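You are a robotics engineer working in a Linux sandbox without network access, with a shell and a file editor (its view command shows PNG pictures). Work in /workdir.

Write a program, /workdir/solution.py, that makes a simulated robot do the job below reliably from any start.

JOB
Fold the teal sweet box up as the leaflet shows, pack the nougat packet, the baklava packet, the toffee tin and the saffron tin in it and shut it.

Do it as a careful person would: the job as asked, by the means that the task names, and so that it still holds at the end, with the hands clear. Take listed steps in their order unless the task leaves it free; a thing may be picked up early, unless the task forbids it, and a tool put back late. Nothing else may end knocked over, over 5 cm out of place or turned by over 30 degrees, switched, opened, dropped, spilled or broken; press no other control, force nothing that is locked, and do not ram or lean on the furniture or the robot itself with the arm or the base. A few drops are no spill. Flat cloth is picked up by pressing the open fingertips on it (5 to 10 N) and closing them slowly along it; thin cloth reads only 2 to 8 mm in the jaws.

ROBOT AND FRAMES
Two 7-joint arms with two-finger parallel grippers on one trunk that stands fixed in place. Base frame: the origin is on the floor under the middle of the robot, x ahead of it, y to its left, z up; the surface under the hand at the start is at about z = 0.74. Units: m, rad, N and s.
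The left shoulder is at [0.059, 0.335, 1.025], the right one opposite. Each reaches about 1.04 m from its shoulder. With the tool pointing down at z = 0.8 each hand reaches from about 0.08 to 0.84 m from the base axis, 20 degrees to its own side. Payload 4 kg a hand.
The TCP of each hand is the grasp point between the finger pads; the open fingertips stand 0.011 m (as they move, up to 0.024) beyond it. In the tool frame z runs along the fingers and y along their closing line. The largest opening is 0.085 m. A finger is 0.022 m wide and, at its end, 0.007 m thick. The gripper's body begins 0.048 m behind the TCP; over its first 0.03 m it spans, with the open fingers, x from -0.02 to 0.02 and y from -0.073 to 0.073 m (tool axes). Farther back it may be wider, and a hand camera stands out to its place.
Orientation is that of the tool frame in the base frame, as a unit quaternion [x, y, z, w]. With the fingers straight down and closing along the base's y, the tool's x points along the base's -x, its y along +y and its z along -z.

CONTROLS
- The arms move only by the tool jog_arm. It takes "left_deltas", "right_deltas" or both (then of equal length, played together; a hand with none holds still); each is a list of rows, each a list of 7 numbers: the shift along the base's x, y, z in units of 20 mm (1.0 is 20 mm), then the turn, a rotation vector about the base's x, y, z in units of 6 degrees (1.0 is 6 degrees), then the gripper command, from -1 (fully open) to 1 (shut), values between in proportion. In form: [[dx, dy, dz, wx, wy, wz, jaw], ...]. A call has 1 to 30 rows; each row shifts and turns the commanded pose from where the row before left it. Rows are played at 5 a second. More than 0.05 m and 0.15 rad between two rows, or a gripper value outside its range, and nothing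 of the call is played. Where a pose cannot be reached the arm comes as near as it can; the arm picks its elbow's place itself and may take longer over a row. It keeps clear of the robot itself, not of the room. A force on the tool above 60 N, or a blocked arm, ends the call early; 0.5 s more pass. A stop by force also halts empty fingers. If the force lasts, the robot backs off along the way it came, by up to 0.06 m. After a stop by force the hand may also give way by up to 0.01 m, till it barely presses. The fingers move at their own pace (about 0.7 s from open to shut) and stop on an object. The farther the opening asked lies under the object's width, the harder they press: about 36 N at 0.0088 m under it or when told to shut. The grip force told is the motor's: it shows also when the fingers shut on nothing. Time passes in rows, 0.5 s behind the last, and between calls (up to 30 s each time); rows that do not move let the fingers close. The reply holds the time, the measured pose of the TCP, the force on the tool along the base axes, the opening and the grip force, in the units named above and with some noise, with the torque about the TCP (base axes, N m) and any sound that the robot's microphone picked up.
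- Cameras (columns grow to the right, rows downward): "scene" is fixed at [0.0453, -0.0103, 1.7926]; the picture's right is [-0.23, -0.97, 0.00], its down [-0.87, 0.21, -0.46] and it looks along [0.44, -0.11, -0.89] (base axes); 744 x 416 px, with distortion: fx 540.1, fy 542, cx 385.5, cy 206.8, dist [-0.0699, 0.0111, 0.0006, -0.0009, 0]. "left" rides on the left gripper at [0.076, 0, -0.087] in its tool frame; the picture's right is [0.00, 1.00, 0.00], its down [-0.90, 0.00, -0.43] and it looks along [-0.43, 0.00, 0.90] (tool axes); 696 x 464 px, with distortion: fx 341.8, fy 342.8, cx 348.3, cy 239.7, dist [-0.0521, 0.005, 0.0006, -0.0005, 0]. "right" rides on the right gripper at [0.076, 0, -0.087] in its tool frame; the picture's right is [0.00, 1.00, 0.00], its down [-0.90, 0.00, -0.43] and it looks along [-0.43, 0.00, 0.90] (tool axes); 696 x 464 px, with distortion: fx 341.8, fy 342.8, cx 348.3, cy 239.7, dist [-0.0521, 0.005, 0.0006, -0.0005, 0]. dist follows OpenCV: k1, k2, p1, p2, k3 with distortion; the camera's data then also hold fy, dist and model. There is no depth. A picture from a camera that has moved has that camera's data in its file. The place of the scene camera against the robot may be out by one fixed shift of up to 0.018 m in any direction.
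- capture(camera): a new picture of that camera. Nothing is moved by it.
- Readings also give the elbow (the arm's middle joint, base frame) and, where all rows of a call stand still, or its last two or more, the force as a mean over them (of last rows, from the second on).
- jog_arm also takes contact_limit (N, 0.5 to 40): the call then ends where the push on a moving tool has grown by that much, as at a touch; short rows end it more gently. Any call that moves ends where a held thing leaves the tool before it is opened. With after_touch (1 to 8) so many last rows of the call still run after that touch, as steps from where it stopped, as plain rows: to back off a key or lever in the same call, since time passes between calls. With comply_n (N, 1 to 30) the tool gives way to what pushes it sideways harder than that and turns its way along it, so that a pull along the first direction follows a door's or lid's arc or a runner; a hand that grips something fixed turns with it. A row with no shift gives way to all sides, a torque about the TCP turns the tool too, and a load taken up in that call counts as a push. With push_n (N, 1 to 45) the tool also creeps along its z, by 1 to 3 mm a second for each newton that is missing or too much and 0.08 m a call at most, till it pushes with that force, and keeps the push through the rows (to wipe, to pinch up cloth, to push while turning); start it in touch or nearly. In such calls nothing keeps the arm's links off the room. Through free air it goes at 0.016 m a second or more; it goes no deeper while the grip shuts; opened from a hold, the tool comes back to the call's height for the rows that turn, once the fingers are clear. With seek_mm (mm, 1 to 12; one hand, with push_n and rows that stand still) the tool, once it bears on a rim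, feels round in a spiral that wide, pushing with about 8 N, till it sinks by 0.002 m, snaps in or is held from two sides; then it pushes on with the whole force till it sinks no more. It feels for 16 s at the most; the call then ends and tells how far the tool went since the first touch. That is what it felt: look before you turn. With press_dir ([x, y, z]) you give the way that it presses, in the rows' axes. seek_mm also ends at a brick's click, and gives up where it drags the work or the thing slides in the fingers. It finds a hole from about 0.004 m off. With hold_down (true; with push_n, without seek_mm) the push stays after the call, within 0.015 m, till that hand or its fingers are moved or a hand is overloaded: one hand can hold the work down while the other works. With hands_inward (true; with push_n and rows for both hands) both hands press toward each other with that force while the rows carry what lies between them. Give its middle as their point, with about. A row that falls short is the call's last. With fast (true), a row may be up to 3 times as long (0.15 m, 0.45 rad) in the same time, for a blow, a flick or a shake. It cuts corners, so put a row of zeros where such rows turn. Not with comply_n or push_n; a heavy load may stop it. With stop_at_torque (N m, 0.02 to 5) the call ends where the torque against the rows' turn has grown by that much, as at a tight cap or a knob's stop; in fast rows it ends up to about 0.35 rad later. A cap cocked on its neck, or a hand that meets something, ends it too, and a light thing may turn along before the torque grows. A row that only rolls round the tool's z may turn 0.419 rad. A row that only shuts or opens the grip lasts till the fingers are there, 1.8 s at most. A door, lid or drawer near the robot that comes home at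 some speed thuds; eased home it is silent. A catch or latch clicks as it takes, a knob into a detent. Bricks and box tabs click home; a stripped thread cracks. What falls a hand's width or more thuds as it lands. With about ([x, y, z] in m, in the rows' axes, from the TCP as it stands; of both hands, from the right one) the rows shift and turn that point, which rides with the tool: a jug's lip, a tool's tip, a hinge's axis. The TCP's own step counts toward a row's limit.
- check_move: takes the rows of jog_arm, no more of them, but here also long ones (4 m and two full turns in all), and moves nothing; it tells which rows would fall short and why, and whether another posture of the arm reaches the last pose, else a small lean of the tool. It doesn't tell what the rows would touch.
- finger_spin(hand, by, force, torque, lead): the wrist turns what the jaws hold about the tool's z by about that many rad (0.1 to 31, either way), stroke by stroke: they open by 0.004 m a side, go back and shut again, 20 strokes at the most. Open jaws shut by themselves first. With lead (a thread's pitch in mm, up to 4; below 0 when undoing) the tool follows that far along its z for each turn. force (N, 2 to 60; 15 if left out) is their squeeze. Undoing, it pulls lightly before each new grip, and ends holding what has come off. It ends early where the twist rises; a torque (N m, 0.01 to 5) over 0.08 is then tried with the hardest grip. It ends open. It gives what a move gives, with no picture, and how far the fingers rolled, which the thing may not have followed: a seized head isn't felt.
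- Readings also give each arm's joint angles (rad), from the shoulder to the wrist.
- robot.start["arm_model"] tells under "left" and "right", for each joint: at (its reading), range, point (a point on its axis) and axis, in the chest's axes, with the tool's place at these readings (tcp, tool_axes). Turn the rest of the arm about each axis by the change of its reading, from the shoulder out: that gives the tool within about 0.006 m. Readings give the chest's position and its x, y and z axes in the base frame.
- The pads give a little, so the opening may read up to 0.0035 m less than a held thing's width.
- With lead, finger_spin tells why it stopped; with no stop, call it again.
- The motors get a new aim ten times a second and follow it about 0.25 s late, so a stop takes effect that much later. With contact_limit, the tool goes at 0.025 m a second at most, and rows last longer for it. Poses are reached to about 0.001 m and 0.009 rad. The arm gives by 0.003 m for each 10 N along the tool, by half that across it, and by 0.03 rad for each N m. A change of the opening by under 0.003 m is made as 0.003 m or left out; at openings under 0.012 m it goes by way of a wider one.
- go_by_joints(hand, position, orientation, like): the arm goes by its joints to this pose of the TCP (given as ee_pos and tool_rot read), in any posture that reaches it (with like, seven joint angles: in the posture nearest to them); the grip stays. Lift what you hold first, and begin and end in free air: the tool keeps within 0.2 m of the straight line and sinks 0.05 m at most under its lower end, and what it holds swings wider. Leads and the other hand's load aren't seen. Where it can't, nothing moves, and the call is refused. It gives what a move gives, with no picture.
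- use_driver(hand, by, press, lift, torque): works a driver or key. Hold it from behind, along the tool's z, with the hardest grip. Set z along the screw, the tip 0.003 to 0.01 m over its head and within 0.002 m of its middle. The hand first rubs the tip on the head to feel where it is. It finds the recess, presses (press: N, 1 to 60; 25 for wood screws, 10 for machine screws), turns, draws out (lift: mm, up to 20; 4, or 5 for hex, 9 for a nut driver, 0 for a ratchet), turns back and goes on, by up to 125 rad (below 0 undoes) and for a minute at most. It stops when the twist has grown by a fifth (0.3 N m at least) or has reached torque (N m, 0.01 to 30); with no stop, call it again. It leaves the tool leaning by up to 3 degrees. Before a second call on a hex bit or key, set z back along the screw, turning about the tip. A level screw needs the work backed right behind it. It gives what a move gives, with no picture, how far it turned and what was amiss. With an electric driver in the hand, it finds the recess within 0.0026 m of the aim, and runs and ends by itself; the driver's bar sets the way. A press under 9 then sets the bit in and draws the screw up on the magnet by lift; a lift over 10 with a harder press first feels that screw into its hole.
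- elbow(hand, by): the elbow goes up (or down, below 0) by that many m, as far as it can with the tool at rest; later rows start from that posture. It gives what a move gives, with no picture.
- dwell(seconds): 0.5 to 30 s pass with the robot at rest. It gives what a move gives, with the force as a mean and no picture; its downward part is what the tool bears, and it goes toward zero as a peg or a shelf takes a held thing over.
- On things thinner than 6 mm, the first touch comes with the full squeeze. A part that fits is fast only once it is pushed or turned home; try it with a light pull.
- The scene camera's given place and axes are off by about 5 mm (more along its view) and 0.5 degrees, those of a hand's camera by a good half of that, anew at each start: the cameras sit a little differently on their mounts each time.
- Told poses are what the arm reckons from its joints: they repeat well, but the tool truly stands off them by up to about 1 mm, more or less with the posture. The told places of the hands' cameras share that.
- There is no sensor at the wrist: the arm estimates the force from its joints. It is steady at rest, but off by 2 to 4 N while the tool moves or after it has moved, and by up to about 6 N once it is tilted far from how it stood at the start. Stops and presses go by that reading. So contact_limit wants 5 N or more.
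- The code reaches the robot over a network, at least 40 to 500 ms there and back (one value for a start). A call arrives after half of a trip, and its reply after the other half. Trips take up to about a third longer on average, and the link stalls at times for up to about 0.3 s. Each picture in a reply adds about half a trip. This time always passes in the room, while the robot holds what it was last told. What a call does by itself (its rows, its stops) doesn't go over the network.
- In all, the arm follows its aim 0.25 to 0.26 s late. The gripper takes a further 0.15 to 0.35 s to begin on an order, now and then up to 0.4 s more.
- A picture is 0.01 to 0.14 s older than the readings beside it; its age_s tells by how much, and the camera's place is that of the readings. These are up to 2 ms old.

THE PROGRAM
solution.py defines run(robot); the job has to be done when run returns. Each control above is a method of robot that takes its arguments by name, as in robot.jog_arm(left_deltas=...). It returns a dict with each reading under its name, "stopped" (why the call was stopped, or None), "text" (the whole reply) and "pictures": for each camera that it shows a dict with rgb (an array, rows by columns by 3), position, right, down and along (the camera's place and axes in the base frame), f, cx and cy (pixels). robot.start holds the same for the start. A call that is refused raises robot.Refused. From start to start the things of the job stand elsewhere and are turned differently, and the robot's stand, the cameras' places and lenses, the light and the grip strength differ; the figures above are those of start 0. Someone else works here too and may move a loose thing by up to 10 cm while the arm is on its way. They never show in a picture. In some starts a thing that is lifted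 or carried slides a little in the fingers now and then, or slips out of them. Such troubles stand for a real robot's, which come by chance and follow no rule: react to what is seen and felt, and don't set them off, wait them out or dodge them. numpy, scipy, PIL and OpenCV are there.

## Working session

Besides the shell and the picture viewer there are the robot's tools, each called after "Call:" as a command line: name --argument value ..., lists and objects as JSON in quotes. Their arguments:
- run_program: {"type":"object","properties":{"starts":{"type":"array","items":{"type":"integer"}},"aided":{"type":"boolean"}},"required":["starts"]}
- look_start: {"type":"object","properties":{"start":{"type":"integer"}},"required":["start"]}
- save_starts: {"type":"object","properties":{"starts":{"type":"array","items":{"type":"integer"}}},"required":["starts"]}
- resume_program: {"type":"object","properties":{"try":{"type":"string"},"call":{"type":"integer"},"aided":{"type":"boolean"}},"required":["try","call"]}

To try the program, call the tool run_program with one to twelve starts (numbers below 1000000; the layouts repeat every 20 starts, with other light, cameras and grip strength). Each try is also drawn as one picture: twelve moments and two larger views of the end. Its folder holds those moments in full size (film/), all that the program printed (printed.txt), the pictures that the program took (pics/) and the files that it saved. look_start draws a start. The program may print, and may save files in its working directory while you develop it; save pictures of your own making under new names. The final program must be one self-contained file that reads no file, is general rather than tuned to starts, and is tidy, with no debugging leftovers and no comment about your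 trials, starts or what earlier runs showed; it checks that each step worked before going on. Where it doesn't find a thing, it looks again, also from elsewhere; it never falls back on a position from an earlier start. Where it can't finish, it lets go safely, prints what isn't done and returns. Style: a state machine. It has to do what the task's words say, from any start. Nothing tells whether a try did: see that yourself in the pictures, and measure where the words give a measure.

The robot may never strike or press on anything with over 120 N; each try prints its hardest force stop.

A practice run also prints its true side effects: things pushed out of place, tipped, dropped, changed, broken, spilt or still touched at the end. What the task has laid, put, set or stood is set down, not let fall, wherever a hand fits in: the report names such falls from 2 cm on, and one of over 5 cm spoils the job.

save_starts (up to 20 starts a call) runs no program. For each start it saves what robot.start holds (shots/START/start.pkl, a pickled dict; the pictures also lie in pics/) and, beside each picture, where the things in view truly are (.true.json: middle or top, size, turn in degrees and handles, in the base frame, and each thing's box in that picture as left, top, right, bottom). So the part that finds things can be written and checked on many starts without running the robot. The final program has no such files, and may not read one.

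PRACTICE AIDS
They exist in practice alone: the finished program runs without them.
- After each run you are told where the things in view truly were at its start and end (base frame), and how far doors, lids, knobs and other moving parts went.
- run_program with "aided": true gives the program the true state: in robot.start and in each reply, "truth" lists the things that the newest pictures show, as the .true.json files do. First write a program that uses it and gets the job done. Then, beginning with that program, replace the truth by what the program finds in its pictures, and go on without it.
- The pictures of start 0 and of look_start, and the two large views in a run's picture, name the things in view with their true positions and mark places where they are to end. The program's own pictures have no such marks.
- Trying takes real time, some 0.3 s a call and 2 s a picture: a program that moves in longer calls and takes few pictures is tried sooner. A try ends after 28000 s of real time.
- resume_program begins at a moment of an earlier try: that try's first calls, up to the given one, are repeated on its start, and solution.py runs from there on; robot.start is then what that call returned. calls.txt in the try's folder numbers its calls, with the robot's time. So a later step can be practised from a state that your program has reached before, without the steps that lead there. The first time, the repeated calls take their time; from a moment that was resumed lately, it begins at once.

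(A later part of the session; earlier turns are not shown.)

```bash
cd /workdir/dev; cat f/c_box.py
```

```text
# ---------------------------------------------------------------- seeing the box

def mirrored(half):
    return half + [(-u, v) for u, v in reversed(half)]


def blank():
    """The panels of the flat blank: name -> (parent, point on the crease, way out, outline)."""
    panels = {
        "base": (None, (0, 0), (0, 1), mirrored([(96.5, -91.8), (96.5, 91.5)])),
        "front wall": ("base", (0, 91.5), (0, 1), mirrored([(97, 91.5), (97, 139.7)])),
        "wall top": ("front wall", (0, 139.7), (0, 1), mirrored([(94, 139.7), (94, 146.3)])),
        "inner wall": ("wall top", (0, 146.3), (0, 1), mirrored(
            [(93, 146.3), (91, 193.5), (69, 193.5), (67, 197), (37, 197), (35, 193.5)])),
        "back wall": ("base", (0, -91.8), (0, -1), mirrored([(96.5, -139.7), (96.5, -91.8)])),
        "lid": ("back wall", (0, -139.7), (0, -1), mirrored([(92, -312.7), (92, -139.7)])),
        "flap": ("lid", (0, -312.7), (0, -1), mirrored([(75.5, -352), (87, -312.7)])),
    }
    for end, s in (("near", -1), ("far", 1)):
        def side(*outline):
            return [(s * u, v) for u, v in outline[::s]]
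        panels[end + " side"] = ("base", (s * 96.5, 0), (s, 0), side(
            (96.5, -88), (143.8, -88), (143.8, 88), (96.5, 88)))
        panels[end + " front ear"] = (end + " side", (0, 88), (0, 1), side(
            (99, 88), (142, 88), (142, 129), (132, 149), (99, 149)))
        panels[end + " back ear"] = (end + " side", (0, -88), (0, -1), side(
            (99.7, -142.7), (132, -142.7), (142, -123), (142, -88), (99.7, -88)))
        panels[end + " wing"] = ("lid", (s * 92, 0), (s, 0), side(
            (92, -305.6), (132, -290), (132, -189), (124, -173), (116, -161), (107, -151), (99, -146.3), (92, -145)))
    return panels


PANELS = blank()
NAMES = list(PANELS)
ANGLE = {name: 3 + i for i, name in enumerate(NAMES) if i}
MOUNT = {name: slice(18 + 6 * i, 24 + 6 * i) for i, name in enumerate(("scene", L, R))}


def lineage(name):
    return [name] + lineage(PANELS[name][0]) if PANELS[name][0] else []


MOVED_BY = np.array([[joint in lineage(name) for joint in ANGLE] for name in NAMES])


class View:
    """A picture with its camera, and what is teal, not teal or hidden by the robot in it."""

    def __init__(self, name, picture, limbs):
        self.name, self.rgb = name, np.asarray(picture["rgb"], np.float32)
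        self.told = np.array(picture["position"]) * 1000, np.array([picture[k] for k in ("right", "down", "along")])
        self.focal = np.array([picture["f"], picture.get("fy", picture["f"])])
        self.centre = np.array([picture["cx"], picture["cy"]])
        self.dist = picture.get("dist", [0] * 5)
        self.mount(np.zeros(6))
        self.balance = np.ones(3, np.float32)
        red, green, blue = cv2.split(cv2.GaussianBlur(self.rgb, (0, 0), 0.8))
        bright = cv2.max(red, cv2.max(green, blue))
        self.chroma = (green + blue) / 2 - red
        self.tealness = (cv2.min(green, blue) - red) / (bright + 15)
        self.hidden = np.zeros(red.shape, np.uint8)
        pixels, depths = self.project(limbs[:, :3])
        for pixel, depth, radius in zip(pixels, depths, limbs[:, 3]):
            if depth > radius + 5 and np.abs(pixel).max() < 1500:
                cv2.circle(self.hidden, (int(pixel[0]), int(pixel[1])), int(self.focal[0] * radius / depth), 1, -1)
        unknown = (self.hidden > 0) | (bright < 40)
        self.vote = np.where(unknown, 0, np.where(self.tealness > 0.2, 1, -1)).astype(np.float32)

    def mount(self, error):
        place, axes = self.told
        self.place, self.axes = place + error[:3] @ axes, turn(error[3:]).T @ axes

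    def project(self, points):
        """Pixels and depths of points of the base frame."""
        seen = (points - self.place) @ self.axes.T
        depth = seen[..., 2]
        x, y = np.moveaxis(seen[..., :2] / np.maximum(depth, 15)[..., None], -1, 0)
        k1, k2, p1, p2, k3 = self.dist
        r2 = np.minimum(x * x + y * y, 2.5)
        gain = 1 + r2 * (k1 + r2 * (k2 + r2 * k3))
        bent = [x * gain + 2 * p1 * x * y + p2 * (r2 + 2 * x * x), y * gain + p1 * (r2 + 2 * y * y) + 2 * p2 * x * y]
        return np.stack(bent, -1) * self.focal + self.centre, depth

    @staticmethod
    def sample(image, pixels, outside=0):
        return cv2.remap(image, pixels.astype(np.float32), None, cv2.INTER_LINEAR, borderValue=(outside,) * 3)

    def plan(self, image, middle, half, step):
        """The image as seen from above, on the level rectangle of those half widths about middle."""
        x, y = np.meshgrid(*(np.arange(-h, h + step / 2, step) for h in half * np.ones(2)), indexing="ij")
        pixels, depth = self.project(np.stack([x, y, 0 * x], -1) + middle)
        return self.sample(image, np.where(depth[..., None] > 30, pixels, -9))


class Shape:
    """The box at one state: where its panels and creases are in the base frame."""

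    def __init__(self, state):
        frame = Frame(*state[:4])
        self.placing, self.creases = {None: (frame.axes, frame.origin)}, []
        for name, (parent, crease, out, _) in PANELS.items():
            axes, origin = self.placing[parent]
            if parent:
                crease, axis = np.array([*crease, CARD / 2]), np.array([out[1], -out[0], 0])
                self.creases.append((axes @ crease + origin, axes @ axis))
                fold = turn(axis * state[ANGLE[name]])
                axes, origin = axes @ fold, axes @ (crease - fold @ crease) + origin
            self.placing[name] = axes, origin

    def faces(self, view):
        """The rim points of the face that each panel turns to the camera, with their ways out and panels."""
        points, outward = [], []
        for name in NAMES:
            axes, origin = self.placing[name]
            inside = (view.place - origin) @ axes[:, 2] > CARD / 2
            points.append(RIMS[name][0] @ axes[:, :2].T + origin + inside * CARD * axes[:, 2])
            outward.append(RIMS[name][1] @ axes[:, :2].T)
        return np.vstack(points), np.vstack(outward)

    def silhouette(self, view, points=None):
        pixels, depth = view.project(self.faces(view)[0] if points is None else points)
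        image = np.zeros(view.vote.shape, np.uint8)
        fixed = np.round(np.clip(pixels, -3000, 3000) * 8).astype(np.int32)
        for part in RIM_PARTS:
            cv2.fillPoly(image, [fixed[part]], 1, shift=3)
        return image


def rim(outline, step=7):
    """Points along an anticlockwise outline, and the way out at each (none at the corners)."""
    points, outward = [], []
    for a, b in zip(np.array(outline, float), np.roll(outline, -1, 0)):
        length = np.linalg.norm(b - a)
        count = int(length // step)
        points += [a] + [a + (b - a) * (i + 0.5) / count for i in range(count)]
        outward += [(0, 0)] + [((b - a)[1] / length, (a - b)[0] / length)] * count
    return np.array(points), np.array(outward)


RIMS = {name: rim(panel[3]) for name, panel in PANELS.items()}
RIM_PANEL = np.concatenate([np.full(len(RIMS[name][0]), i) for i, name in enumerate(NAMES)])
RIM_PARTS = [np.flatnonzero(RIM_PANEL == i) for i in range(len(NAMES))]


class Box:
    """A running estimate of the box's place, its crease angles and the cameras' mounting errors."""

    def __init__(self):
        self.state = np.concatenate([[550, 0, 742, 0], np.zeros(32)])
        spread = [0, 0, 6, 0] + [0] * 14 + [7, 7, 10, 0.6, 0.6, 0.6] + [3, 3, 4, 0.35, 0.35, 0.35] * 2
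        self.covariance = np.diag(np.square(spread, dtype=float))
        self.firm = {}   # angles of the creases that are locked

    @property
    def frame(self):
        return Frame(*self.state[:4])

    def __getitem__(self, name):
        return self.state[ANGLE[name]]

    def __setitem__(self, name, angle):
        self.state[ANGLE[name]] = angle

    def loosen(self, index, spread):
        self.covariance[index, :] = self.covariance[:, index] = 0
        self.covariance[index, index] = spread ** 2

    def agreement(self, views, state):
        """The area (mm2) of teal inside the box's silhouettes, less that of anything else."""
        shape, total = Shape(state), 0
        for view in views:
            scale = np.linalg.norm(view.place - state[:3]) / view.focal[0]
            total += cv2.sumElems(view.vote * shape.silhouette(view))[0] * scale ** 2
        return total

    def edges(self, view, state, reach):
        """How far the teal's edge lies off the model's along its silhouette, and how that changes with the state."""
        view.mount(state[MOUNT[view.name]])
        shape = Shape(state)
        points, outward = shape.faces(view)
        silhouette = shape.silhouette(view, points)
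        pixels, depth = view.project(points)
        slopes = np.stack([view.project(points + e)[0] - pixels for e in np.eye(3)], -1)
        normal = np.cross(outward, [shape.placing[name][0][:, 2] for name in np.array(NAMES)[RIM_PANEL]])
        along = np.einsum("nij,nj->ni", slopes, normal)
        across = along[:, ::-1] * (1, -1) / np.maximum(np.linalg.norm(along, axis=1), 1e-9)[:, None]
        across *= np.sign(np.einsum("nij,nj,ni->n", slopes, outward, across))[:, None]
        scale = view.focal[0] / np.maximum(depth, 40)
        beyond = (pixels + across * np.maximum(2.5 * scale, 2)[:, None])[None]
        free = (view.sample(silhouette, beyond)[0] == 0) & (view.sample(view.hidden, beyond, 1)[0] == 0)
        keep = np.flatnonzero(free & across.any(1) & (depth > 40))
        if not len(keep):
            return np.zeros(0), np.zeros((0, len(state))), np.zeros(0), 0
        points, pixels, across, scale = points[keep], pixels[keep], across[keep], scale[keep]
        pitch = np.maximum(reach * scale / 12, 0.6)
        steps = np.arange(-16, 17)
        line = pixels[:, None] + steps[:, None] * (across * pitch[:, None])[:, None]
        chroma, tealness = view.sample(view.chroma, line), view.sample(view.tealness, line)
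        fall = chroma[:, 2:-4] - chroma[:, 4:-2]
        fits = (tealness[:, :-8] > 0.22) & (tealness[:, 8:] < 0.18)
        best = np.argmax(fall[:, 1:-1] * fits * np.exp(-(steps[4:-4] / 12) ** 2), 1)
        rows = np.arange(len(keep))
        before, peak, after = (fall[rows, best + i] for i in range(3))
        found = fits[rows, best] & (peak > 3) & (peak >= before) & (peak >= after)
        offset = (best - 12 + 0.5 * (after - before) / np.maximum(2 * peak - before - after, 1e-6)) * pitch
        slope = np.einsum("nij,ni->nj", slopes[keep], across)

        def swing(centre, axis):
            return np.radians(np.cross(points - centre, slope) @ axis)
        change = np.zeros((len(keep), len(state)))
        change[:, :3], change[:, 3] = slope, swing(state[:3], UP)
        change[:, 4:18] = np.transpose([swing(*crease) for crease in shape.creases]) * MOVED_BY[RIM_PANEL[keep]]
        change[:, MOUNT[view.name]] = -np.hstack([slope @ view.axes.T, swing(view.place, view.axes.T)])
        noise = np.hypot(0.35, 0.5 * scale)
        return (offset / noise)[found], (change / noise[:, None])[found], (offset / scale)[found], len(keep)

    def fit(self, views, reaches=(14, 9, 6, 4, 3)):
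        """Updates the estimate by the edges in the views; tells how many edge points agree, and of how many."""
        prior, state = self.state, self.state.copy()
        for reach in reaches:
            offset, change, miss, count = zip(*(self.edges(view, state, reach) for view in views))
            offset, change, miss = map(np.concatenate, (offset, change, miss))
            weight = 0.15 / (1 + (2.5 * miss / reach) ** 2) ** 2
            information = change.T @ (change * weight[:, None])
            posterior = np.linalg.solve(np.eye(len(state)) + self.covariance @ information, self.covariance)
            state = prior + posterior @ (change.T @ (weight * offset) + information @ (state - prior))
        self.state, self.covariance = state, posterior
        for view in views:
            view.mount(state[MOUNT[view.name]])
        return int(np.sum(np.abs(miss) < 2)), sum(count)

    def follow(self, views, expected):
        """Brings the estimate up to date after a step that should have left these crease angles."""
        for name, angle in self.firm.items():
            self[name] = angle
        before = self.state.copy()
        for name, angle in expected.items():
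            self[name] = angle
        for index, spread in ((0, 12), (1, 12), (3, 3)):
            self.loosen(index, spread)
        for name, index in ANGLE.items():
            spread = 10 if name in expected else 4 if abs(self[name]) > 3 else 0.7
            self.loosen(index, 0.7 if name in self.firm else spread)
        goal, covariance, tries = self.state, self.covariance, []
        for half, yaws in ((0, ()), (132, range(-36, 37, 4))):
            self.state, self.covariance = goal.copy(), covariance
            if half:
                self.search(views, half, yaws)
            if expected:
                undone = (before - goal) * (np.arange(len(goal)) >= 4)
                share = max((0, 0.25, 0.5, 0.75, 1, -0.2),
                            key=lambda f: self.agreement(views, self.state + f * undone) - 250 * abs(f))
                self.state = self.state + share * undone
            if self["back wall"] > 5:
                self.search_lid(views)
            good, count = self.fit(views)
            tries.append((good, count, self.state, self.covariance))
            if good > max(40, 0.62 * count):
                break
        good, count, self.state, self.covariance = max(tries, key=lambda result: result[0])
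        if good < max(25, 0.35 * count):
            self.state, self.covariance = before, covariance
            return False
        return True

    def search_lid(self, views):
        """The raised lid swings freely: tries its angles all over, and keeps a pair that matches clearly better."""
        indices = [ANGLE["back wall"], ANGLE["lid"]]

        def posed(angles):
            state = self.state.copy()
            state[indices] = angles
            return state
        pairs = [(15, 0), (30, 0), (30, 15), (42, 20), (42, 40), (53, 57),
                 (65, 35), (70, 70), (88, 45), (88, 72), (89, 92)]
        best = max(pairs, key=lambda pair: self.agreement(views, posed(pair)))
        best = max((np.add(best, (a, b)) for a in (-7, 0, 7) for b in (-8, 0, 8)),
                   key=lambda pair: self.agreement(views, posed(pair)))
        if self.agreement(views, posed(best)) > self.agreement(views, self.state) + 600:
            self.state, self.covariance = posed(best), self.covariance.copy()
            for index in indices:
                self.loosen(index, 10)

    def take_height(self, z, spread=0.4):
        """Corrects the estimate by a touch of the mat."""
        gain = self.covariance[:, 2] / (self.covariance[2, 2] + spread ** 2)
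        self.state = self.state + gain * (z - self.state[2])
        self.covariance = self.covariance - np.outer(gain, self.covariance[2])

    def end_calibration(self):
        for index in (2, *range(18, 36)):
            self.loosen(index, 0)

    def rims(self):
        """Points along the edges of all panels, in the box frame."""
        shape = Shape(np.concatenate([np.zeros(4), self.state[4:]]))
        return np.vstack([RIMS[name][0] @ shape.placing[name][0][:, :2].T + shape.placing[name][1] for name in NAMES])

    def height_along(self, way):
        """The height of the box's highest edge near that way of the box frame."""
        points = self.rims()
        track = np.vstack([np.linspace(a[:2], b[:2], 12) for a, b in zip(way, way[1:])])
        near = np.linalg.norm(points[:, None, :2] - track, axis=2).min(1) < 75
        return points[near, 2].max(initial=0)

    def grey_balance(self, view):
        """The gains that make the mat round the box grey, or None where too little of it shows."""
        inside = Shape(self.state).silhouette(view)
        ring = cv2.dilate(inside, np.ones((19, 19), np.uint8)) > cv2.dilate(inside, np.ones((9, 9), np.uint8))
        colours = view.rgb[ring & (view.vote < 0)]
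        if len(colours) < 800:
            return None
        grey = np.median(colours, 0)
        return grey.mean() / grey

    def search(self, views, half, yaws):
        """Moves the estimate to where the box's shape matches the teal best, within half of where it is."""
        step, best = 6, (-np.inf, None)
        middle = self.state[:3] + 10 * UP
        votes = [view.plan(view.vote, middle, 372 + half // step * step, step) for view in views]
        for yaw in yaws:
            state = self.state + np.eye(36)[3] * yaw
            shape = Shape(state)
            outlines = [view.plan(shape.silhouette(view).astype(np.float32), middle, 372, step) for view in views]
            match = sum(cv2.matchTemplate(vote, outline, cv2.TM_CCORR) for vote, outline in zip(votes, outlines))
            state[:2] += (np.array(np.unravel_index(match.argmax(), match.shape)) - half // step) * step
            best = max(best, (match.max(), state), key=lambda pair: pair[0])
        self.state = best[1]


def limbs(readings, own=None):
    """Balls (x, y, z, radius) that cover the robot's arms and hands."""
    balls = []
    for hand in HANDS:
        axes = Rotation.from_quat(readings[hand + "_tool_rot"]).as_matrix()
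        tcp, elbow = (np.array(readings[hand + key]) * 1000 for key in ("_ee_pos", "_elbow"))
        half = readings[hand + "_finger_gap"] * 500

        def tool(x, y, z, radius):
            return [*(tcp + axes @ (x, y, z)), radius]
        chains = [[tool(0, s * (half + 3), 16, 14), tool(0, s * (half + 12), -22, 20), tool(0, s * 56, -55, 24)]
                  for s in (-1, 1)]
        chains.append([tool(0, 0, -52, 34), tool(0, 0, -85, 50)])
        if hand != own:
            chains.append([tool(0, 0, -110, 55), tool(0, 0, TIP - WRIST, 72), [*elbow, 78], [*SHOULDER[hand], 75]])
            chains.append([tool(80, 0, -100, 36), tool(70, 0, -165, 48)])
        for chain in chains:
            balls += [np.linspace(a, b, 10) for a, b in zip(chain, chain[1:])]
    return np.vstack(balls)
```

```bash
cd /workdir/dev; cat rp.py; cat q7.py; cat q9.py; cat q10.py; cat f/h.py
```

```text
"""Replay of a run's looks: rp.load(dir) -> (captures by harness call number, events)."""
import pickle, json, glob, os, numpy as np, cv2, time, sys
for f in ('a_base','c_box','d_sweets'): exec(open(f'/workdir/dev/f/{f}.py').read())
from mont import mont
np.set_printoptions(suppress=True, linewidth=200, precision=1)
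class Run:
    def __init__(s, d):
        s.d = d = '/workdir/runs/' + d; s.ev = []; s.cap = {}
        pics = sorted(p for p in glob.glob(d + '/pics/*.png') if not os.path.basename(p).startswith('000'))
        if not glob.glob(d + '/pics/000*') and pics: pics = [p for p in pics if os.path.basename(p)[:3] != os.path.basename(pics[0])[:3]]
        with open(d + '/looks.pkl', 'rb') as f:
            while True:
                try: e = pickle.load(f)
                except EOFError: break
                if e[0] == 'capture':
                    p = pics[len(s.cap)]; assert e[2] in p; s.cap[e[1]] = (p, e[2], e[3])
                elif e[1]: s.ev.append(e)
    def img(s, n): return cv2.imread(s.cap[n][0])
    def view(s, n, state=None, balances={}):
        p, cam, r = s.cap[n]; pic = json.load(open(p[:-4] + '.json')); pic['rgb'] = cv2.imread(p)[..., ::-1]
        v = View(cam, pic, limbs(r, cam)); v.readings = r
        if state is not None: v.mount(state[MOUNT[cam]])
        v.balance = balances.get(cam, v.balance); return v
    def views(s, n, cams, state=None, balances={}):
        return [s.view(max(k for k in s.cap if k <= n and s.cap[k][1] == c), state, balances) for c in cams]
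if __name__ == '__main__':
    ims = []; R_ = {}
    for a in sys.argv[3:]:
        d, ns = a.split(':'); r = Run(d)
        ims += [r.img(int(n)) for n in ns.split(',')]
    mont(ims, int(sys.argv[1]), '/workdir/tmp/m.png', int(sys.argv[2]))
from rp import *
r=Run('052_start105')
for e in r.ev:
    if e[0]=='follow' and e[1] in (34,):
        _,n,cams,state,cov,firm,exp,tf,tr=e
        b=Box(); b.state=state.copy(); b.covariance=cov.copy(); b.firm=firm
        vs=r.views(n,cams,state); print(b.follow(vs,exp), b.state[:4]-tf, b.state[4:18], state[:4]-tf)
        for v in vs:
            im=v.rgb[...,::-1].astype(np.uint8).copy(); s=Shape(b.state).silhouette(v)
            c,_=cv2.findContours(s,cv2.RETR_LIST,cv2.CHAIN_APPROX_NONE); cv2.drawContours(im,c,-1,(0,0,255),1)
            c,_=cv2.findContours(v.hidden,cv2.RETR_LIST,cv2.CHAIN_APPROX_NONE); cv2.drawContours(im,c,-1,(0,255,255),1)
            cv2.imwrite(f'/workdir/tmp/v{v.name}.png',im)
"""Replays all logged follows with variants of the vote; pickles the errors."""
import os; os.environ['OMP_NUM_THREADS']='1'; os.environ['OPENBLAS_NUM_THREADS']='1'
from rp import *
from multiprocessing import Pool
cv2.setNumThreads(1)
def work(d):
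    out=[]
    try: r=Run(d)
    except Exception as ex: return out
    for e in r.ev:
        if e[0]!='follow' or not e[6] or e[7] is None: continue
        _,n,cams,state,cov,firm,exp,tf,tr=e
        try: vs=r.views(n,cams,state)
        except Exception: continue
        res=[]
        for var in (0,1):
            if var:
                for v in vs: v.vote=v.vote*(v.hidden==0)
            for v in vs: v.mount(state[MOUNT[v.name]])
            b=Box(); b.state=state.copy(); b.covariance=cov.copy(); b.firm=firm
            g=state.copy()
            for k,a in exp.items(): g[ANGLE[k]]=a
            ag=[b.agreement(vs,g+f*(state-g)) for f in (0,.25,.5,.75,1)]
            ok=b.follow(vs,exp); res.append((ok,b.state.copy(),np.array(ag)-ag[0]))
        out.append((d,n,exp,state,tf,tr,res))
    return out
if __name__=='__main__':
    ds=[os.path.basename(d) for d in sorted(glob.glob('/workdir/runs/0[345]*')) if os.path.basename(d)[:3] in ('034','035','036','037','045','052')]
    with Pool(os.cpu_count()) as p: res=sum(p.map(work,ds,1),[])
    pickle.dump(res,open('/workdir/tmp/q9.pkl','wb')); print(len(res))
from rp import *
res=pickle.load(open('/workdir/tmp/q9.pkl','rb'))
from collections import defaultdict
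S=defaultdict(list)
for d,n,exp,state,tf,tr,rs in res:
    names=[k for k in exp if k in tr]
    if not names or len(exp)>4: continue
    key='+'.join(exp)
    t=sum(tr[k] for k in names); e=[sum(r[1][ANGLE[k]] for k in names) for r in rs]; g=sum(exp[k] for k in names)
    S[key].append((e[0]-t,e[1]-t))
    if max(abs(x-t) for x in e)>13 or abs(t-g)>22: print(d[:3],d[9:],n,key,'goal',round(g),'true',round(t),'est',np.round(e),*[r[2].round() for r in rs],[r[0] for r in rs])
for k,v in S.items():
    v=np.array(v); print(k,len(v),'mean',v.mean(0),'sd',v.std(0),'min',v.min(0),'max',v.max(0))
for i in (0,1):
    p=np.array([r[6][i][1][:4]-r[4] for r in res if r[6][i][0]]); print(len(p),np.abs(p).mean(0).round(2),np.abs(p).max(0))

# ===== dev harness
import pickle, time, sys
_log = open('log.txt', 'w'); _looks = open('looks.pkl', 'wb')
def print(*a): _log.write(' '.join(str(x) for x in a) + '\n'); _log.flush()
I = lambda a, n=0: ",".join(f"{x:.{n}f}" for x in np.round(a, n) + 0.0)
TN = {n: "teal sweet box " + n.replace("far", "left").replace("near", "right").replace("wing", "lid wing").replace("flap", "lid flap") for n in ANGLE}
SH = {n: "".join(w[0] for w in n.split()).replace("f", "F", n.startswith("far")) if n != "flap" else "fl" for n in ANGLE}
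PIV = {"": (0, 0), "inner wall": (0, 170), "wall top": (0, 143.1), "front wall": (0, 115.8), "lid": (0, -226.2), "back wall": (0, -116), "lid flap": (0, -332.1),
       "left lid wing": (110.5, -229.5), "right lid wing": (-110.5, -229.5), "left front ear": (120.5, 117.3), "right front ear": (-120.5, 117.3),
       "left side": (120.9, 0), "right side": (-120.9, 0), "left back ear": (120.3, -115.5), "right back ear": (-120.3, -115.5)}
class Spy:
    def __init__(s, robot):
        s.r, s.start, s.Refused, s.truth, s.shown, s.fresh, s.n = robot, robot.start, robot.Refused, {}, {}, {}, 0
        s.note(robot.start)
    def note(s, r):
        s.clock = r.get("clock", getattr(s, "clock", 0))
        if "clock" in r: s.last = r
        for t in r.get("truth") or []: s.truth[t["name"]] = t; s.fresh[t["name"]] = s.clock
        extra = [e for e in r["text"].split("\n") if e and not e.startswith(("clock", "left_", "right_", "chest", "stop", "left joints", "right joints", "hardest", "elbow", "picture", "truth"))]
        extra = [e for e in extra if not e.endswith("as far as the arm can: row 1")]
        if extra and s.n and "clock" in r: print("   NOTE", " / ".join(extra)[:300])
        if r.get("stopped"): print("   STOP", r["stopped"][:110])
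    def __getattr__(s, name):
        def call(**kw):
            r = getattr(s.r, name)(**kw); s.n += 1; s.note(r)
            if name == "capture":
                pickle.dump(("capture", s.n, kw["camera"], {k: v for k, v in {**s.last, **r}.items() if k not in ("pictures", "text")}), _looks); _looks.flush()
            return r
        return call
    def frame(s):
        a, b = [], []
        for k, uv in PIV.items():
            t = s.truth.get(("teal sweet box " + k).strip())
            if t and s.fresh[t["name"]] > s.clock - 1.5 and abs(t["centre"][2] - 0.7455) < 0.0012: a.append(uv); b.append(np.array(t["centre"][:2]) * 1000)
        t = s.truth.get("teal sweet box")
        if not t: return None
        if len(a) < 3: return np.array([t["centre"][0] * 1000, t["centre"][1] * 1000, 743.6, t["yaw"] % 360 - 180])
        a, b = np.array(a), np.array(b); ac, bc = a - a.mean(0), b - b.mean(0)
        th = np.degrees(np.arctan2((ac[:, 0] * bc[:, 1] - ac[:, 1] * bc[:, 0]).sum(), (ac * bc).sum()))
        return np.array([*(b.mean(0) - turn([0, 0, th])[:2, :2] @ a.mean(0)), 743.6, th])
    def angles(s):
        now = {SH[n]: round(s.truth[t]["now"]) for n, t in TN.items() if t in s.truth}
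        out = " ".join(f"{k}={v}" for k, v in now.items() if abs(v - s.shown.get(k, 0)) > 1)
        s.shown.update({k: v for k, v in now.items() if abs(v - s.shown.get(k, 0)) > 1})
        return out
_move = Arms.move
def move(self, left=(), right=(), **kw):
    try: _move(self, left, right, **kw)
    finally:
        s = self.robot; r = self.readings; f = sys._getframe(1)
        if f.f_code.co_name == "go": f = f.f_back
        print(f" {s.n} t{r['clock']:.0f} {f.f_code.co_name[:9]}", *[f"{h[0]} {I(self.pose(h)[:3])} d{I(self.give(h))} F{I(np.array(r[h + '_ft_force']) @ self.frame.axes)}" + (f" g{self.gap(h):.1f}/{r[h + '_gripper_force']:.0f}" if self.gap(h) > 0.5 else "") for h, w in zip(HANDS, (left, right)) if len(w)], s.angles())
Arms.move = move
_follow, _fit = Box.follow, Box.fit
def fit(self, *a): q = _fit(self, *a); self.quality += q; return q
Box.fit = fit
def follow(self, views, expected):
    s = JOB.robot; t0 = time.process_time()
    pickle.dump(("follow", s.n, [v.name for v in views], self.state.copy(), self.covariance.copy(), dict(self.firm), expected, s.frame(), {n: s.truth[t]["now"] for n, t in TN.items() if t in s.truth}), _looks); _looks.flush()
    self.quality = []; ok = _follow(self, views, expected); tf = s.frame()
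    off = "" if tf is None else " ".join(f"{SH[n]}:{self[n]:.0f}/{s.truth[t]['now']:.0f}" for n, t in TN.items() if t in s.truth and (n in expected or abs(self[n] - s.truth[t]["now"]) > 7))
    print(f"  LOOK {s.n} ok={ok} q{self.quality} cpu{time.process_time() - t0:.2f}", "at " + I(self.state[:4]), "" if tf is None else "err " + I(self.state[:4] - tf, 1), off if tf is not None else " ".join(f"{SH[n]}:{self[n]:.0f}" for n in expected))
    return ok
Box.follow = follow
_find, _cand = Sweet.find, Sweet.candidates
def cand(self, *a): self.debug = _cand(self, *a); return self.debug
Sweet.candidates = cand
def find(self, views, middle, half, floor, *a):
    s = JOB.robot
    pickle.dump(("find", s.n, [v.name for v in views], self.name, np.array(middle), half, floor, JOB.box.state.copy(), dict(JOB.balances), s.truth.get(self.name)), _looks); _looks.flush()
    ok = _find(self, views, middle, half, floor, *a); t = s.truth.get(self.name)
    def err(p):
        if not t: return I(p)
        e = p[[0, 1, 3]] - [*(np.array(t["centre"][:2]) * 1000), t["yaw"]]; e[2] = 0 if self.round else (e[2] + 90) % 180 - 90; return "e" + I(e)
    print(f"  FIND {s.n} {self.name[:3]} {bool(ok)}", *[("*" if p is self.place else "") + f"{err(p)} f{f:.2f} m{m:.2f}" for p, f, m in self.debug], "" if not t else f"true {I(JOB.box.frame.local(np.array(t['centre']) * 1000))} y{t['yaw']} t{t.get('tilt')}")
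    return ok
Sweet.find = find
_match = Sweet.match
def match(self, views, spot, *a):
    p, f = _match(self, views, spot, *a); t = JOB.robot.truth.get(self.name)
    if a: print(f"  HELD {self.name[:3]} seen {I(p[:3] - spot, 1)} f{f:.2f}", "" if not t else f"true {I(np.array(t['centre']) * 1000 + self.size[2] / 2 * UP - spot, 1)} t{t.get('tilt')}")
    return p, f
Sweet.match = match
def traced(name):
    f = getattr(Job, name)
    def g(self):
        print(f"== {name} call {self.robot.n} t{self.robot.clock:.0f}")
        return NEXT.get(name, lambda j, n: n)(self, f(self))
    setattr(Job, name, g)
for _n in Job.STEPS: traced(_n)
NEXT = {}
def begin(job): pass
def run(robot):
    global JOB
    JOB = Job(Spy(robot)); begin(JOB)
    try: JOB.run()
    except Exception:
        import traceback; print(traceback.format_exc())
```

```bash
cd /workdir/dev; awk '/== inner_wall/{p=1} p' ../runs/055_start63/log.txt | cut -c1-190 | head -90; echo; awk '/== roll_over/{p=1} /== back_ears/{p=0} p' ../runs/055_start1019/log.txt | cut -c1-190
```

```text
== inner_wall call 51 t69
 52 t72 travel l 0,200,131 d0,0,1 F1,0,-1 
  LOOK 55 ok=True q[194, 216] cpu0.13 at 462,33,744,0 err 1.0,-0.5,0.2,-0.1 
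  FIND 55 nou False e-317,-184,37 f0.39 m0.11 e6,8,-1 f0.43 m0.05 true 66,370,8 y55.0 t3
  FIND 55 bak True *e-148,667,-35 f0.49 m0.14 true -103,-435,10 y-55.0 t0
  FIND 55 tof True *e2,1,0 f0.60 m0.81 true -34,235,9 y12.0 t0
  FIND 55 saf False true 99,-439,9 y102.0 t0
 56 t78 travel l 30,206,29 d0,0,-1 F0,0,0 r 29,8,28 d-1,0,0 F0,-1,0 
  LOOK 59 ok=True q[115, 131] cpu0.08 at 463,32,744,0 err 1.8,-0.8,0.2,-0.2 
 60 t80 land l 31,205,0 d1,-1,3 F0,0,4 r 31,8,7 d8,5,19 F3,0,29 
 61 t83 stroke l 30,178,44 d1,6,3 F0,10,8 r 31,8,7 d8,4,19 F2,-2,30 wt=19 iw=39
 62 t85 inner_wal l 31,206,8 d1,0,1 F0,1,-2 r 31,8,7 d8,5,19 F2,0,31 wt=5 iw=19
 63 t88 inner_wal l 31,126,26 d1,2,2 F2,5,1 fw=6 wt=32 iw=108
 64 t89 inner_wal l 30,178,81 d0,0,1 F0,1,-1 fw=1 wt=13 iw=53
  LOOK 67 ok=True q[204, 238] cpu0.19 at 462,33,744,0 err 1.3,-0.4,0.2,-0.2 wt:34/13 iw:33/53
== front_wall call 67 t89
 68 t92 travel l 30,173,67 d0,0,1 F0,0,-2 g44.2/0 r 30,9,16 d0,1,0 F-1,-2,1 
 69 t93 front_wal l 30,147,18 d0,-1,0 F1,1,-1 g44.2/0 r 28,7,7 d5,4,19 F-1,0,28 
 70 t96 front_wal l 31,152,19 d1,4,0 F1,5,0 g2.9/34 fw=4 iw=47
 71 t100 front_wal l 30,134,97 d0,-1,1 F1,1,0 g25.9/0 fw=32 iw=42
  LOOK 74 ok=True q[147, 177] cpu0.13 at 463,33,744,0 err 1.8,-0.1,0.2,-0.2 fw:19/32 wt:35/12
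Setback in creasing the front wall: the front wall didn't stay folded
 75 t103 back_off l 30,136,187 d0,-1,0 F1,0,-2 g25.9/0 r 22,-32,89 d1,-1,1 F1,-2,0 
  LOOK 78 ok=True q[282, 330] cpu0.11 at 463,32,744,0 err 1.7,-0.5,0.2,-0.1 fw:20/32 wt:34/12
== front_wall call 78 t103
 79 t106 travel l 23,153,89 d0,-1,0 F1,0,-1 g44.8/0 r 23,7,16 d0,-1,0 F0,-1,1 
 80 t107 front_wal l 22,142,36 d0,0,0 F1,1,0 g44.8/0 r 20,6,7 d4,3,19 F-2,-2,32 
 81 t110 front_wal l 22,142,38 d0,0,0 F-1,2,1 g2.9/34 fw=28 wt=10 iw=39
 82 t114 front_wal l 23,134,96 d0,0,0 F0,2,-1 g25.9/0 fw=34 iw=37
  LOOK 85 ok=True q[141, 167] cpu0.10 at 463,33,744,0 err 2.0,0.2,0.2,-0.2 fw:13/34 wt:37/11
Setback in creasing the front wall: the front wall didn't stay folded
 86 t118 back_off l 22,136,186 d1,-1,-1 F0,1,-1 g25.9/0 r 17,-32,89 d0,0,0 F0,-1,0 
  LOOK 89 ok=True q[274, 327] cpu0.12 at 463,33,744,0 err 1.6,-0.2,0.2,-0.1 fw:13/34 wt:36/11
== front_wall call 89 t118
 90 t121 travel l 17,160,82 d0,-1,0 F1,1,-1 g44.2/0 r 17,9,16 d0,1,0 F0,-1,1 
 91 t122 front_wal l 17,145,31 d0,1,0 F0,0,-1 g44.2/0 r 15,7,7 d5,4,19 F0,0,29 
 92 t124 front_wal l 17,143,32 d-1,-1,0 F-1,-3,-1 g2.9/33 fw=24
 93 t129 front_wal l 18,136,96 d1,1,0 F0,0,0 g25.9/0 fw=35
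  LOOK 96 ok=True q[126, 158] cpu0.10 at 463,34,744,0 err 2.0,0.8,0.2,-0.1 fw:10/35 wt:37/10 iw:43/36
Setback in creasing the front wall: the front wall didn't stay folded
 97 t132 back_off l 18,137,187 d0,0,0 F0,-1,0 g25.9/0 r 12,-32,89 d0,-1,0 F0,-1,0 
  LOOK 100 ok=True q[261, 329] cpu0.10 at 462,33,744,0 err 1.4,0.1,0.2,0.1 fw:9/35 wt:37/10 iw:44/36
== front_wall call 100 t132
 101 t136 travel l 12,165,77 d0,0,-1 F1,-1,-1 g44.2/0 r 12,8,16 d0,0,0 F-1,-1,1 
 102 t137 front_wal l 13,147,27 d0,1,1 F1,-1,0 g44.2/0 r 10,6,7 d4,3,19 F-3,-2,32 
 103 t140 front_wal l 12,144,28 d0,-2,1 F-1,-2,-1 g2.9/33 fw=22
 104 t144 front_wal l 13,135,97 d1,0,0 F0,0,0 g25.9/0 fw=36 iw=34
  LOOK 107 ok=True q[116, 147] cpu0.16 at 463,34,744,0 err 1.8,0.1,0.2,-0.1 fw:12/36 wt:36/10 iw:44/34
Setback in creasing the front wall: the front wall didn't stay folded
 108 t147 back_off l 13,138,187 d0,0,1 F-1,2,2 g25.9/0 r 8,-32,89 d0,-1,0 F-1,-1,0 
  LOOK 111 ok=True q[281, 333] cpu0.10 at 462,34,744,0 err 1.1,0.0,0.2,0.1 fw:10/36 wt:36/10 iw:44/34
== front_wall call 111 t147
 112 t150 travel l 9,164,79 d1,0,0 F1,1,0 g44.5/0 r 8,8,15 d0,0,-1 F0,0,1 
 113 t151 front_wal l 8,146,28 d0,0,0 F0,-1,-1 g44.5/0 r 7,7,7 d5,4,19 F-1,0,29 
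 114 t154 front_wal l 8,143,29 d-1,-2,0 F2,-3,-2 g2.9/33 fw=23 iw=37
 115 t158 front_wal l 8,135,97 d0,0,1 F-1,1,-2 g25.9/0 fw=36 iw=34
  LOOK 118 ok=True q[131, 160] cpu0.15 at 462,36,744,0 err 1.3,1.3,0.2,0.5 fw:8/36 wt:37/10 iw:47/34
Setback in creasing the front wall: the front wall didn't stay folded
 119 t161 back_off l 9,136,188 d0,0,1 F0,0,0 g25.9/0 r 7,-33,89 d0,0,0 F0,0,0 
  LOOK 122 ok=True q[257, 338] cpu0.10 at 462,35,744,1 err 1.2,-0.1,0.2,0.0 fw:18/36 wt:34/10 iw:44/34
Not done: creasing the front wall, rolling the front wall over the ears, locking the inner wall, folding the back ears in, folding the near wing, folding the far wing, folding the lid's flap

== roll_over call 74 t96
 75 t99 travel l 35,181,75 d0,1,0 F0,-1,1 r -120,-42,83 d-1,1,0 F0,-1,1 g57.1/0 
  LOOK 80 ok=True q[265, 294] cpu0.07 at 560,-14,744,1 err 0.5,-0.4,0.5,-0.1 iw:30/22
 81 t102 roll_over l 35,166,31 d0,0,-1 F0,0,3 
 82 t104 pinch r -108,-18,18 d0,0,0 F-1,-1,1 g57.1/0 
 83 t106 pinch r -93,-21,20 d6,0,8 F3,0,10 g3.2/8 ns=88
 84 t108 roll_over l 35,89,62 d0,1,0 F0,2,3 fw=78 wt=40 iw=27 Fs=49 Ffe=102
 85 t110 roll_over l 36,54,61 d1,1,2 F0,1,6 fw=91 wt=48 iw=30 nfe=92 Fs=57 Ffe=130
 86 t110 press l 36,54,61 d1,0,2 F1,0,6 
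 87 t113 release r -96,-35,83 d0,0,0 F-1,0,-1 g22.0/0 iw=32 ns=81 nfe=97
 88 t115 pinch r 108,-54,18 d0,0,0 F-2,-2,1 g57.1/0 
 89 t117 pinch r 99,-56,20 d2,-1,2 F2,-2,3 g3.2/15 fw=89 iw=37 nfe=95 Fs=90 Ffe=90
 90 t118 press l 35,53,55 d0,0,1 F0,-1,6 iw=43
 91 t119 press l 35,53,52 d0,1,3 F-1,1,8 fw=91 iw=48 ns=83
 92 t121 release r 97,-71,83 d1,-1,0 F-2,-1,0 g22.0/0 wt=52 Fs=88
 93 t122 press l 35,51,47 d0,1,3 F0,0,6 wt=56 ns=85
 94 t122 press l 36,51,42 d1,0,2 F2,-1,5 wt=63 iw=50
  LOOK 97 ok=True q[249, 334] cpu0.11 at 563,-15,744,1 err 0.9,-0.4,0.5,-0.1 fw:89/90 wt:60/63 iw:34/50 ns:85/86 nfe:90/95 Fs:88/88 Ffe:90/90
== lock call 97 t122
 98 t125 lock l 31,51,41 d0,-1,1 F0,-2,4 r -53,47,39 d1,0,1 F0,-2,1 wt=67
 99 t127 lock l 54,71,37 d0,0,-1 F1,-1,1 g55.1/0 fw=88 wt=64 iw=47 nfe=92 Fs=86 Ffe=92
 100 t129 lock l 54,73,22 d-1,0,0 F1,0,-1 g42.3/0 r -53,52,17 d1,-2,2 F0,-1,4 wt=79 iw=66 ns=88 nfe=90 Fs=88 Ffe=90
 101 t131 lock l 55,79,14 d1,-1,3 F3,0,5 g29.6/4 r -39,5,6 d3,2,11 F-1,2,16 fw=91 wt=73 iw=84 nfe=92 Ffe=92
 102 t133 lock l 55,87,14 d0,1,2 F0,5,4 g12.8/19 wt=68 iw=111 nfe=90 Ffe=90
 103 t134 lock l 55,82,16 d0,-4,1 F4,-5,1 g17.1/20 fw=89 wt=60 iw=108
 104 t135 lock l 55,86,15 d0,-2,2 F2,-2,3 g9.3/19 wt=67 iw=113
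 105 t137 lock r -53,87,60 d1,-1,1 F-2,0,1 
   NOTE heard: click, click
 106 t140 lock l 54,88,13 d-1,0,0 F1,-2,0 g13.6/1 r -55,87,52 d6,4,18 F0,1,23 wt=82 iw=97
 107 t142 lock l 54,87,12 d-1,-1,-1 F1,-1,0 g26.4/0 
 108 t143 lock l 55,88,84 d0,0,-1 F1,-1,0 g26.4/0 r -54,87,89 d0,-1,0 F-1,0,0 
```

```bash
cd /workdir/dev; for d in ../runs/03[5-7]* ../runs/05[25]*; do echo -n "$(basename $d) "; awk '/== inner_wall/{p=1} /== roll_over/{p=0} p' $d/log.txt | grep LOOK | tail -n 2 | sed 's/.*q\[/[/; s/cpu.*err//' | tr '\n' '|'; echo; done
```

```text
035_start40 [190, 227]  1.1,-0.8,0.4,0.0 wt:35/57 iw:31/6|[136, 161]  1.4,-0.2,0.4,0.0 fw:36/32 wt:35/51 iw:31/4|
035_start43 [195, 222]  1.9,0.3,0.3,-0.2 wt:34/33 iw:36/33|[123, 172]  2.3,0.3,0.3,-0.1 fw:33/31 iw:36/24|
035_start45 [246, 264]  -1.7,-0.2,0.2,0.1 wt:37/57 iw:28/4|[166, 209]  -1.3,-0.3,0.2,0.1 fw:29/32 wt:36/52 iw:26/2|
035_start46 [166, 209]  -0.4,-0.8,0.6,-0.2 wt:33/56 iw:32/6|[135, 169]  -0.4,-1.3,0.6,0.0 fw:36/32 wt:29/50 iw:28/4|
035_start49 [194, 240]  0.9,-1.6,0.4,-0.2 wt:33/58 iw:34/6|[164, 189]  0.9,-1.8,0.4,0.3 fw:34/32 wt:28/50 iw:28/3|
035_start53 [214, 257]  -0.3,-1.7,1.0,0.2 wt:47/59 iw:17/3|[172, 207]  -0.4,-0.4,1.0,-0.3 fw:34/33 wt:43/54 iw:13/1|
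036_start41 [250, 281]  1.0,0.9,0.2,0.1 wt:37/54 iw:27/7|[159, 196]  0.8,0.5,0.2,0.4 fw:34/31 wt:37/50 iw:27/5|
036_start42 [177, 239]  -0.3,0.0,0.6,-0.2 wt:35/57 iw:32/5|[144, 173]  -0.3,-0.5,0.6,0.2 fw:37/31 wt:34/53 iw:31/3|
036_start47 [192, 239]  -0.1,-1.9,0.9,0.2 wt:39/52 iw:28/11|[170, 225]  -0.1,-1.1,0.9,0.2 fw:32/33 iw:27/8|
036_start48 [206, 253]  1.0,-0.3,0.3,-0.1 wt:33/34 iw:33/31|[197, 219]  1.6,0.2,0.3,-0.5 fw:22/31 iw:35/23|
036_start51 [185, 225]  0.3,0.2,0.6,-0.2 wt:33/37 iw:33/27|[133, 162]  -0.3,-0.3,0.6,0.1 fw:37/31 iw:33/21|
036_start52 [197, 240]  2.8,1.4,-0.4,0.2 wt:33/41 iw:33/22|[206, 214]  2.8,1.5,-0.4,-0.3 fw:28/30 wt:31/38 iw:30/18|
036_start58 [154, 193]  0.3,-1.6,0.2,-0.1 wt:36/20 iw:36/46|[198, 244]  0.5,-0.4,0.2,0.2 fw:31/32 wt:35/19|
036_start59 [217, 249]  0.3,-1.6,0.1,0.2 wt:31/20 iw:36/47|[169, 203]  0.7,-1.4,0.1,0.4 fw:32/33 wt:32/19|
037_start60 [126, 201]  -0.7,-0.8,0.7,-0.2 wt:32/25 iw:34/39|[113, 127]  -1.3,-1.0,0.7,-0.4 fw:32/32|
037_start63 [207, 239]  1.5,-0.1,0.3,-0.2 wt:33/23 iw:34/42|[140, 161]  1.9,-0.3,0.3,-0.2 fw:28/31 wt:33/22|
037_start64 [195, 245]  0.0,-2.6,0.3,0.0 wt:45/57 iw:19/6|[112, 117]  0.0,-1.2,0.3,0.1 fw:37/34 iw:19/4|
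037_start65 [208, 255]  -0.9,-2.0,0.2,-0.2 wt:36/56 iw:35/5 nfe:66/88 Ffe:68/89|[207, 228]  -1.1,-1.5,0.2,0.0 fw:37/33 wt:36/51 iw:35/3 nfe:66/88 Ffe:68/89|
037_start66 [147, 183]  0.6,-6.5,0.1,-0.2 wt:41/55 iw:29/7|[65, 70]  0.8,-1.2,0.1,-0.2 fw:40/36 iw:29/5|
037_start69 [221, 282]  1.1,-0.9,0.5,0.0 wt:37/20 iw:29/45|[142, 155]  1.0,0.3,0.5,-0.4 fw:32/33 wt:36/20|
037_start70 [200, 251]  0.8,-1.6,0.9,0.3 wt:33/42 iw:33/22|[159, 182]  0.8,-1.2,0.9,0.1 fw:33/32 iw:33/16|
037_start73 [212, 267]  1.2,-0.8,0.6,0.0 wt:33/53 iw:33/10|[209, 229]  1.4,-1.3,0.6,0.0 fw:27/32 wt:32/47 iw:32/7|
037_start74 [184, 240]  0.2,-2.9,0.1,0.5 wt:34/59 iw:35/6|[158, 192]  0.3,-2.5,0.1,-0.1 fw:34/32 wt:35/50 iw:35/4|
037_start75 [163, 212]  -0.2,-3.4,0.6,-0.1 wt:34/57 iw:32/7|[170, 193]  0.1,-2.2,0.6,0.0 fw:31/34 wt:31/48 iw:28/4|
037_start76 [165, 213]  -1.8,-1.9,1.3,0.1 wt:35/9 iw:32/59|[130, 165]  -1.1,-1.8,1.3,-0.4 fw:35/33 wt:36/8 iw:32/50|
037_start77 [178, 233]  -0.3,-1.8,0.1,-0.1 wt:35/57 iw:32/6|[106, 113]  -0.1,-1.1,0.1,0.0 fw:35/32 wt:32/51 iw:30/4|
052_start100 [142, 214]  0.9,-0.1,0.4,0.0 wt:34/23 iw:32/40|[97, 125]  1.2,-0.6,0.4,0.2 fw:27/31 wt:32/22|
052_start1001 [211, 239]  0.4,-0.4,0.8,-0.1 wt:34/55 iw:30/6|[149, 188]  0.8,-0.2,0.8,-0.1 fw:29/31 wt:33/52 iw:29/3|
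052_start1003 [206, 245]  0.6,-0.6,0.4,-0.1 wt:32/7 iw:35/60|[138, 176]  1.0,-1.1,0.4,-0.1 fw:34/32 wt:32/5 iw:35/52|
052_start1013 [223, 257]  0.7,-2.0,0.7,0.1 wt:51/51 iw:11/13|[191, 203]  0.8,0.4,0.7,0.3 fw:28/33|
052_start1015 [179, 233]  0.5,-0.1,0.3,0.1 wt:44/44 iw:21/19|[163, 215]  1.0,0.2,0.3,0.6 fw:28/32|
052_start1026 [175, 215]  -0.6,-1.4,0.1,0.3 wt:36/48 iw:32/18|[107, 113]  -0.9,-1.0,0.1,0.2 fw:39/32 wt:36/44 iw:32/12|
052_start1038 [207, 269]  0.0,-2.0,0.4,0.1 wt:33/56 iw:33/7|[145, 166]  -0.3,-1.0,0.4,-0.1 fw:37/33 wt:33/49 iw:33/4|
052_start104 [217, 240]  -0.3,-1.9,0.5,0.0 wt:53/56 iw:11/7|[129, 178]  -0.1,-0.6,0.5,0.1 fw:36/33|
052_start105 [206, 252]  0.1,-1.6,0.5,0.0 wt:33/56 iw:33/6|[184, 219]  0.4,-1.8,0.5,0.0 fw:36/33 wt:28/50 iw:27/4|
052_start1050 [151, 194]  0.7,-1.1,0.0,0.1 wt:33/34 iw:33/30|[163, 176]  0.7,-0.9,0.0,0.1 fw:29/32 iw:30/22|
052_start107 [207, 249]  -1.0,-2.5,0.3,0.1 wt:34/57 iw:33/6 nfe:67/88|[183, 221]  -1.0,-1.8,0.3,0.1 fw:35/33 wt:32/50 iw:30/3 nfe:67/88|
052_start109 [210, 253]  0.4,-0.2,0.8,0.2 wt:34/26 iw:34/40|[183, 203]  0.3,0.8,0.8,-0.2 fw:24/32 wt:33/25|
055_start1002 [186, 232]  0.6,-0.1,0.7,0.0 wt:34/30 iw:33/34|[137, 153]  0.4,-0.2,0.7,0.3 fw:30/32 iw:35/25|
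055_start1003 [217, 253]  0.7,-0.5,0.5,-0.1 wt:32/25 iw:35/40|[139, 192]  1.0,-0.7,0.5,-0.1 fw:30/32 wt:32/24|
055_start1008 [198, 260]  0.6,-1.0,0.2,-0.1 wt:37/20 iw:29/45|[168, 231]  0.8,0.0,0.2,-0.7 fw:27/32 wt:36/20 iw:28/36|
055_start1010 [188, 234]  -0.3,-1.7,0.4,-0.1 wt:34/42 iw:34/23|[161, 192]  -0.8,-1.1,0.4,0.1 fw:35/33 iw:34/16|
055_start1011 [184, 233]  0.6,-0.4,0.6,-0.1 wt:35/21 iw:31/45|[173, 183]  1.2,-0.3,0.6,-0.1 fw:25/32 wt:34/20|
055_start1012 [177, 219]  -0.1,-1.3,0.5,0.0 wt:33/21 iw:34/44|[136, 143]  0.4,-1.3,0.5,0.0 fw:27/32 wt:32/20|
055_start1013 [172, 216]  0.2,-0.3,1.0,-0.1 wt:34/48 iw:33/17|[148, 187]  0.2,0.1,1.0,-0.2 fw:36/32 wt:33/43 iw:32/11|
055_start1017 [156, 215]  0.3,-1.3,0.8,-0.1 wt:36/57 iw:33/6|[120, 149]  -0.3,-0.9,0.8,0.0 fw:32/31 wt:36/51 iw:34/4|
055_start1019 [157, 197]  0.6,-0.6,0.5,-0.2 wt:33/36 iw:33/28|[170, 186]  1.0,-0.6,0.5,0.3 fw:26/31 iw:32/22|
055_start63 [131, 160]  1.3,1.3,0.2,0.5 fw:8/36 wt:37/10 iw:47/34|[257, 338]  1.2,-0.1,0.2,0.0 fw:18/36 wt:34/10 iw:44/34|
055_start74 [198, 260]  0.5,-5.2,0.1,0.4 wt:41/58 iw:24/6|[171, 211]  0.2,-3.0,0.1,0.5 fw:28/34 wt:41/49 iw:23/4|
055_start76 [169, 211]  -1.4,-0.9,1.4,0.1 wt:33/17 iw:34/49|[126, 164]  -0.9,-1.7,1.4,-0.4 fw:31/32 wt:33/16|
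```

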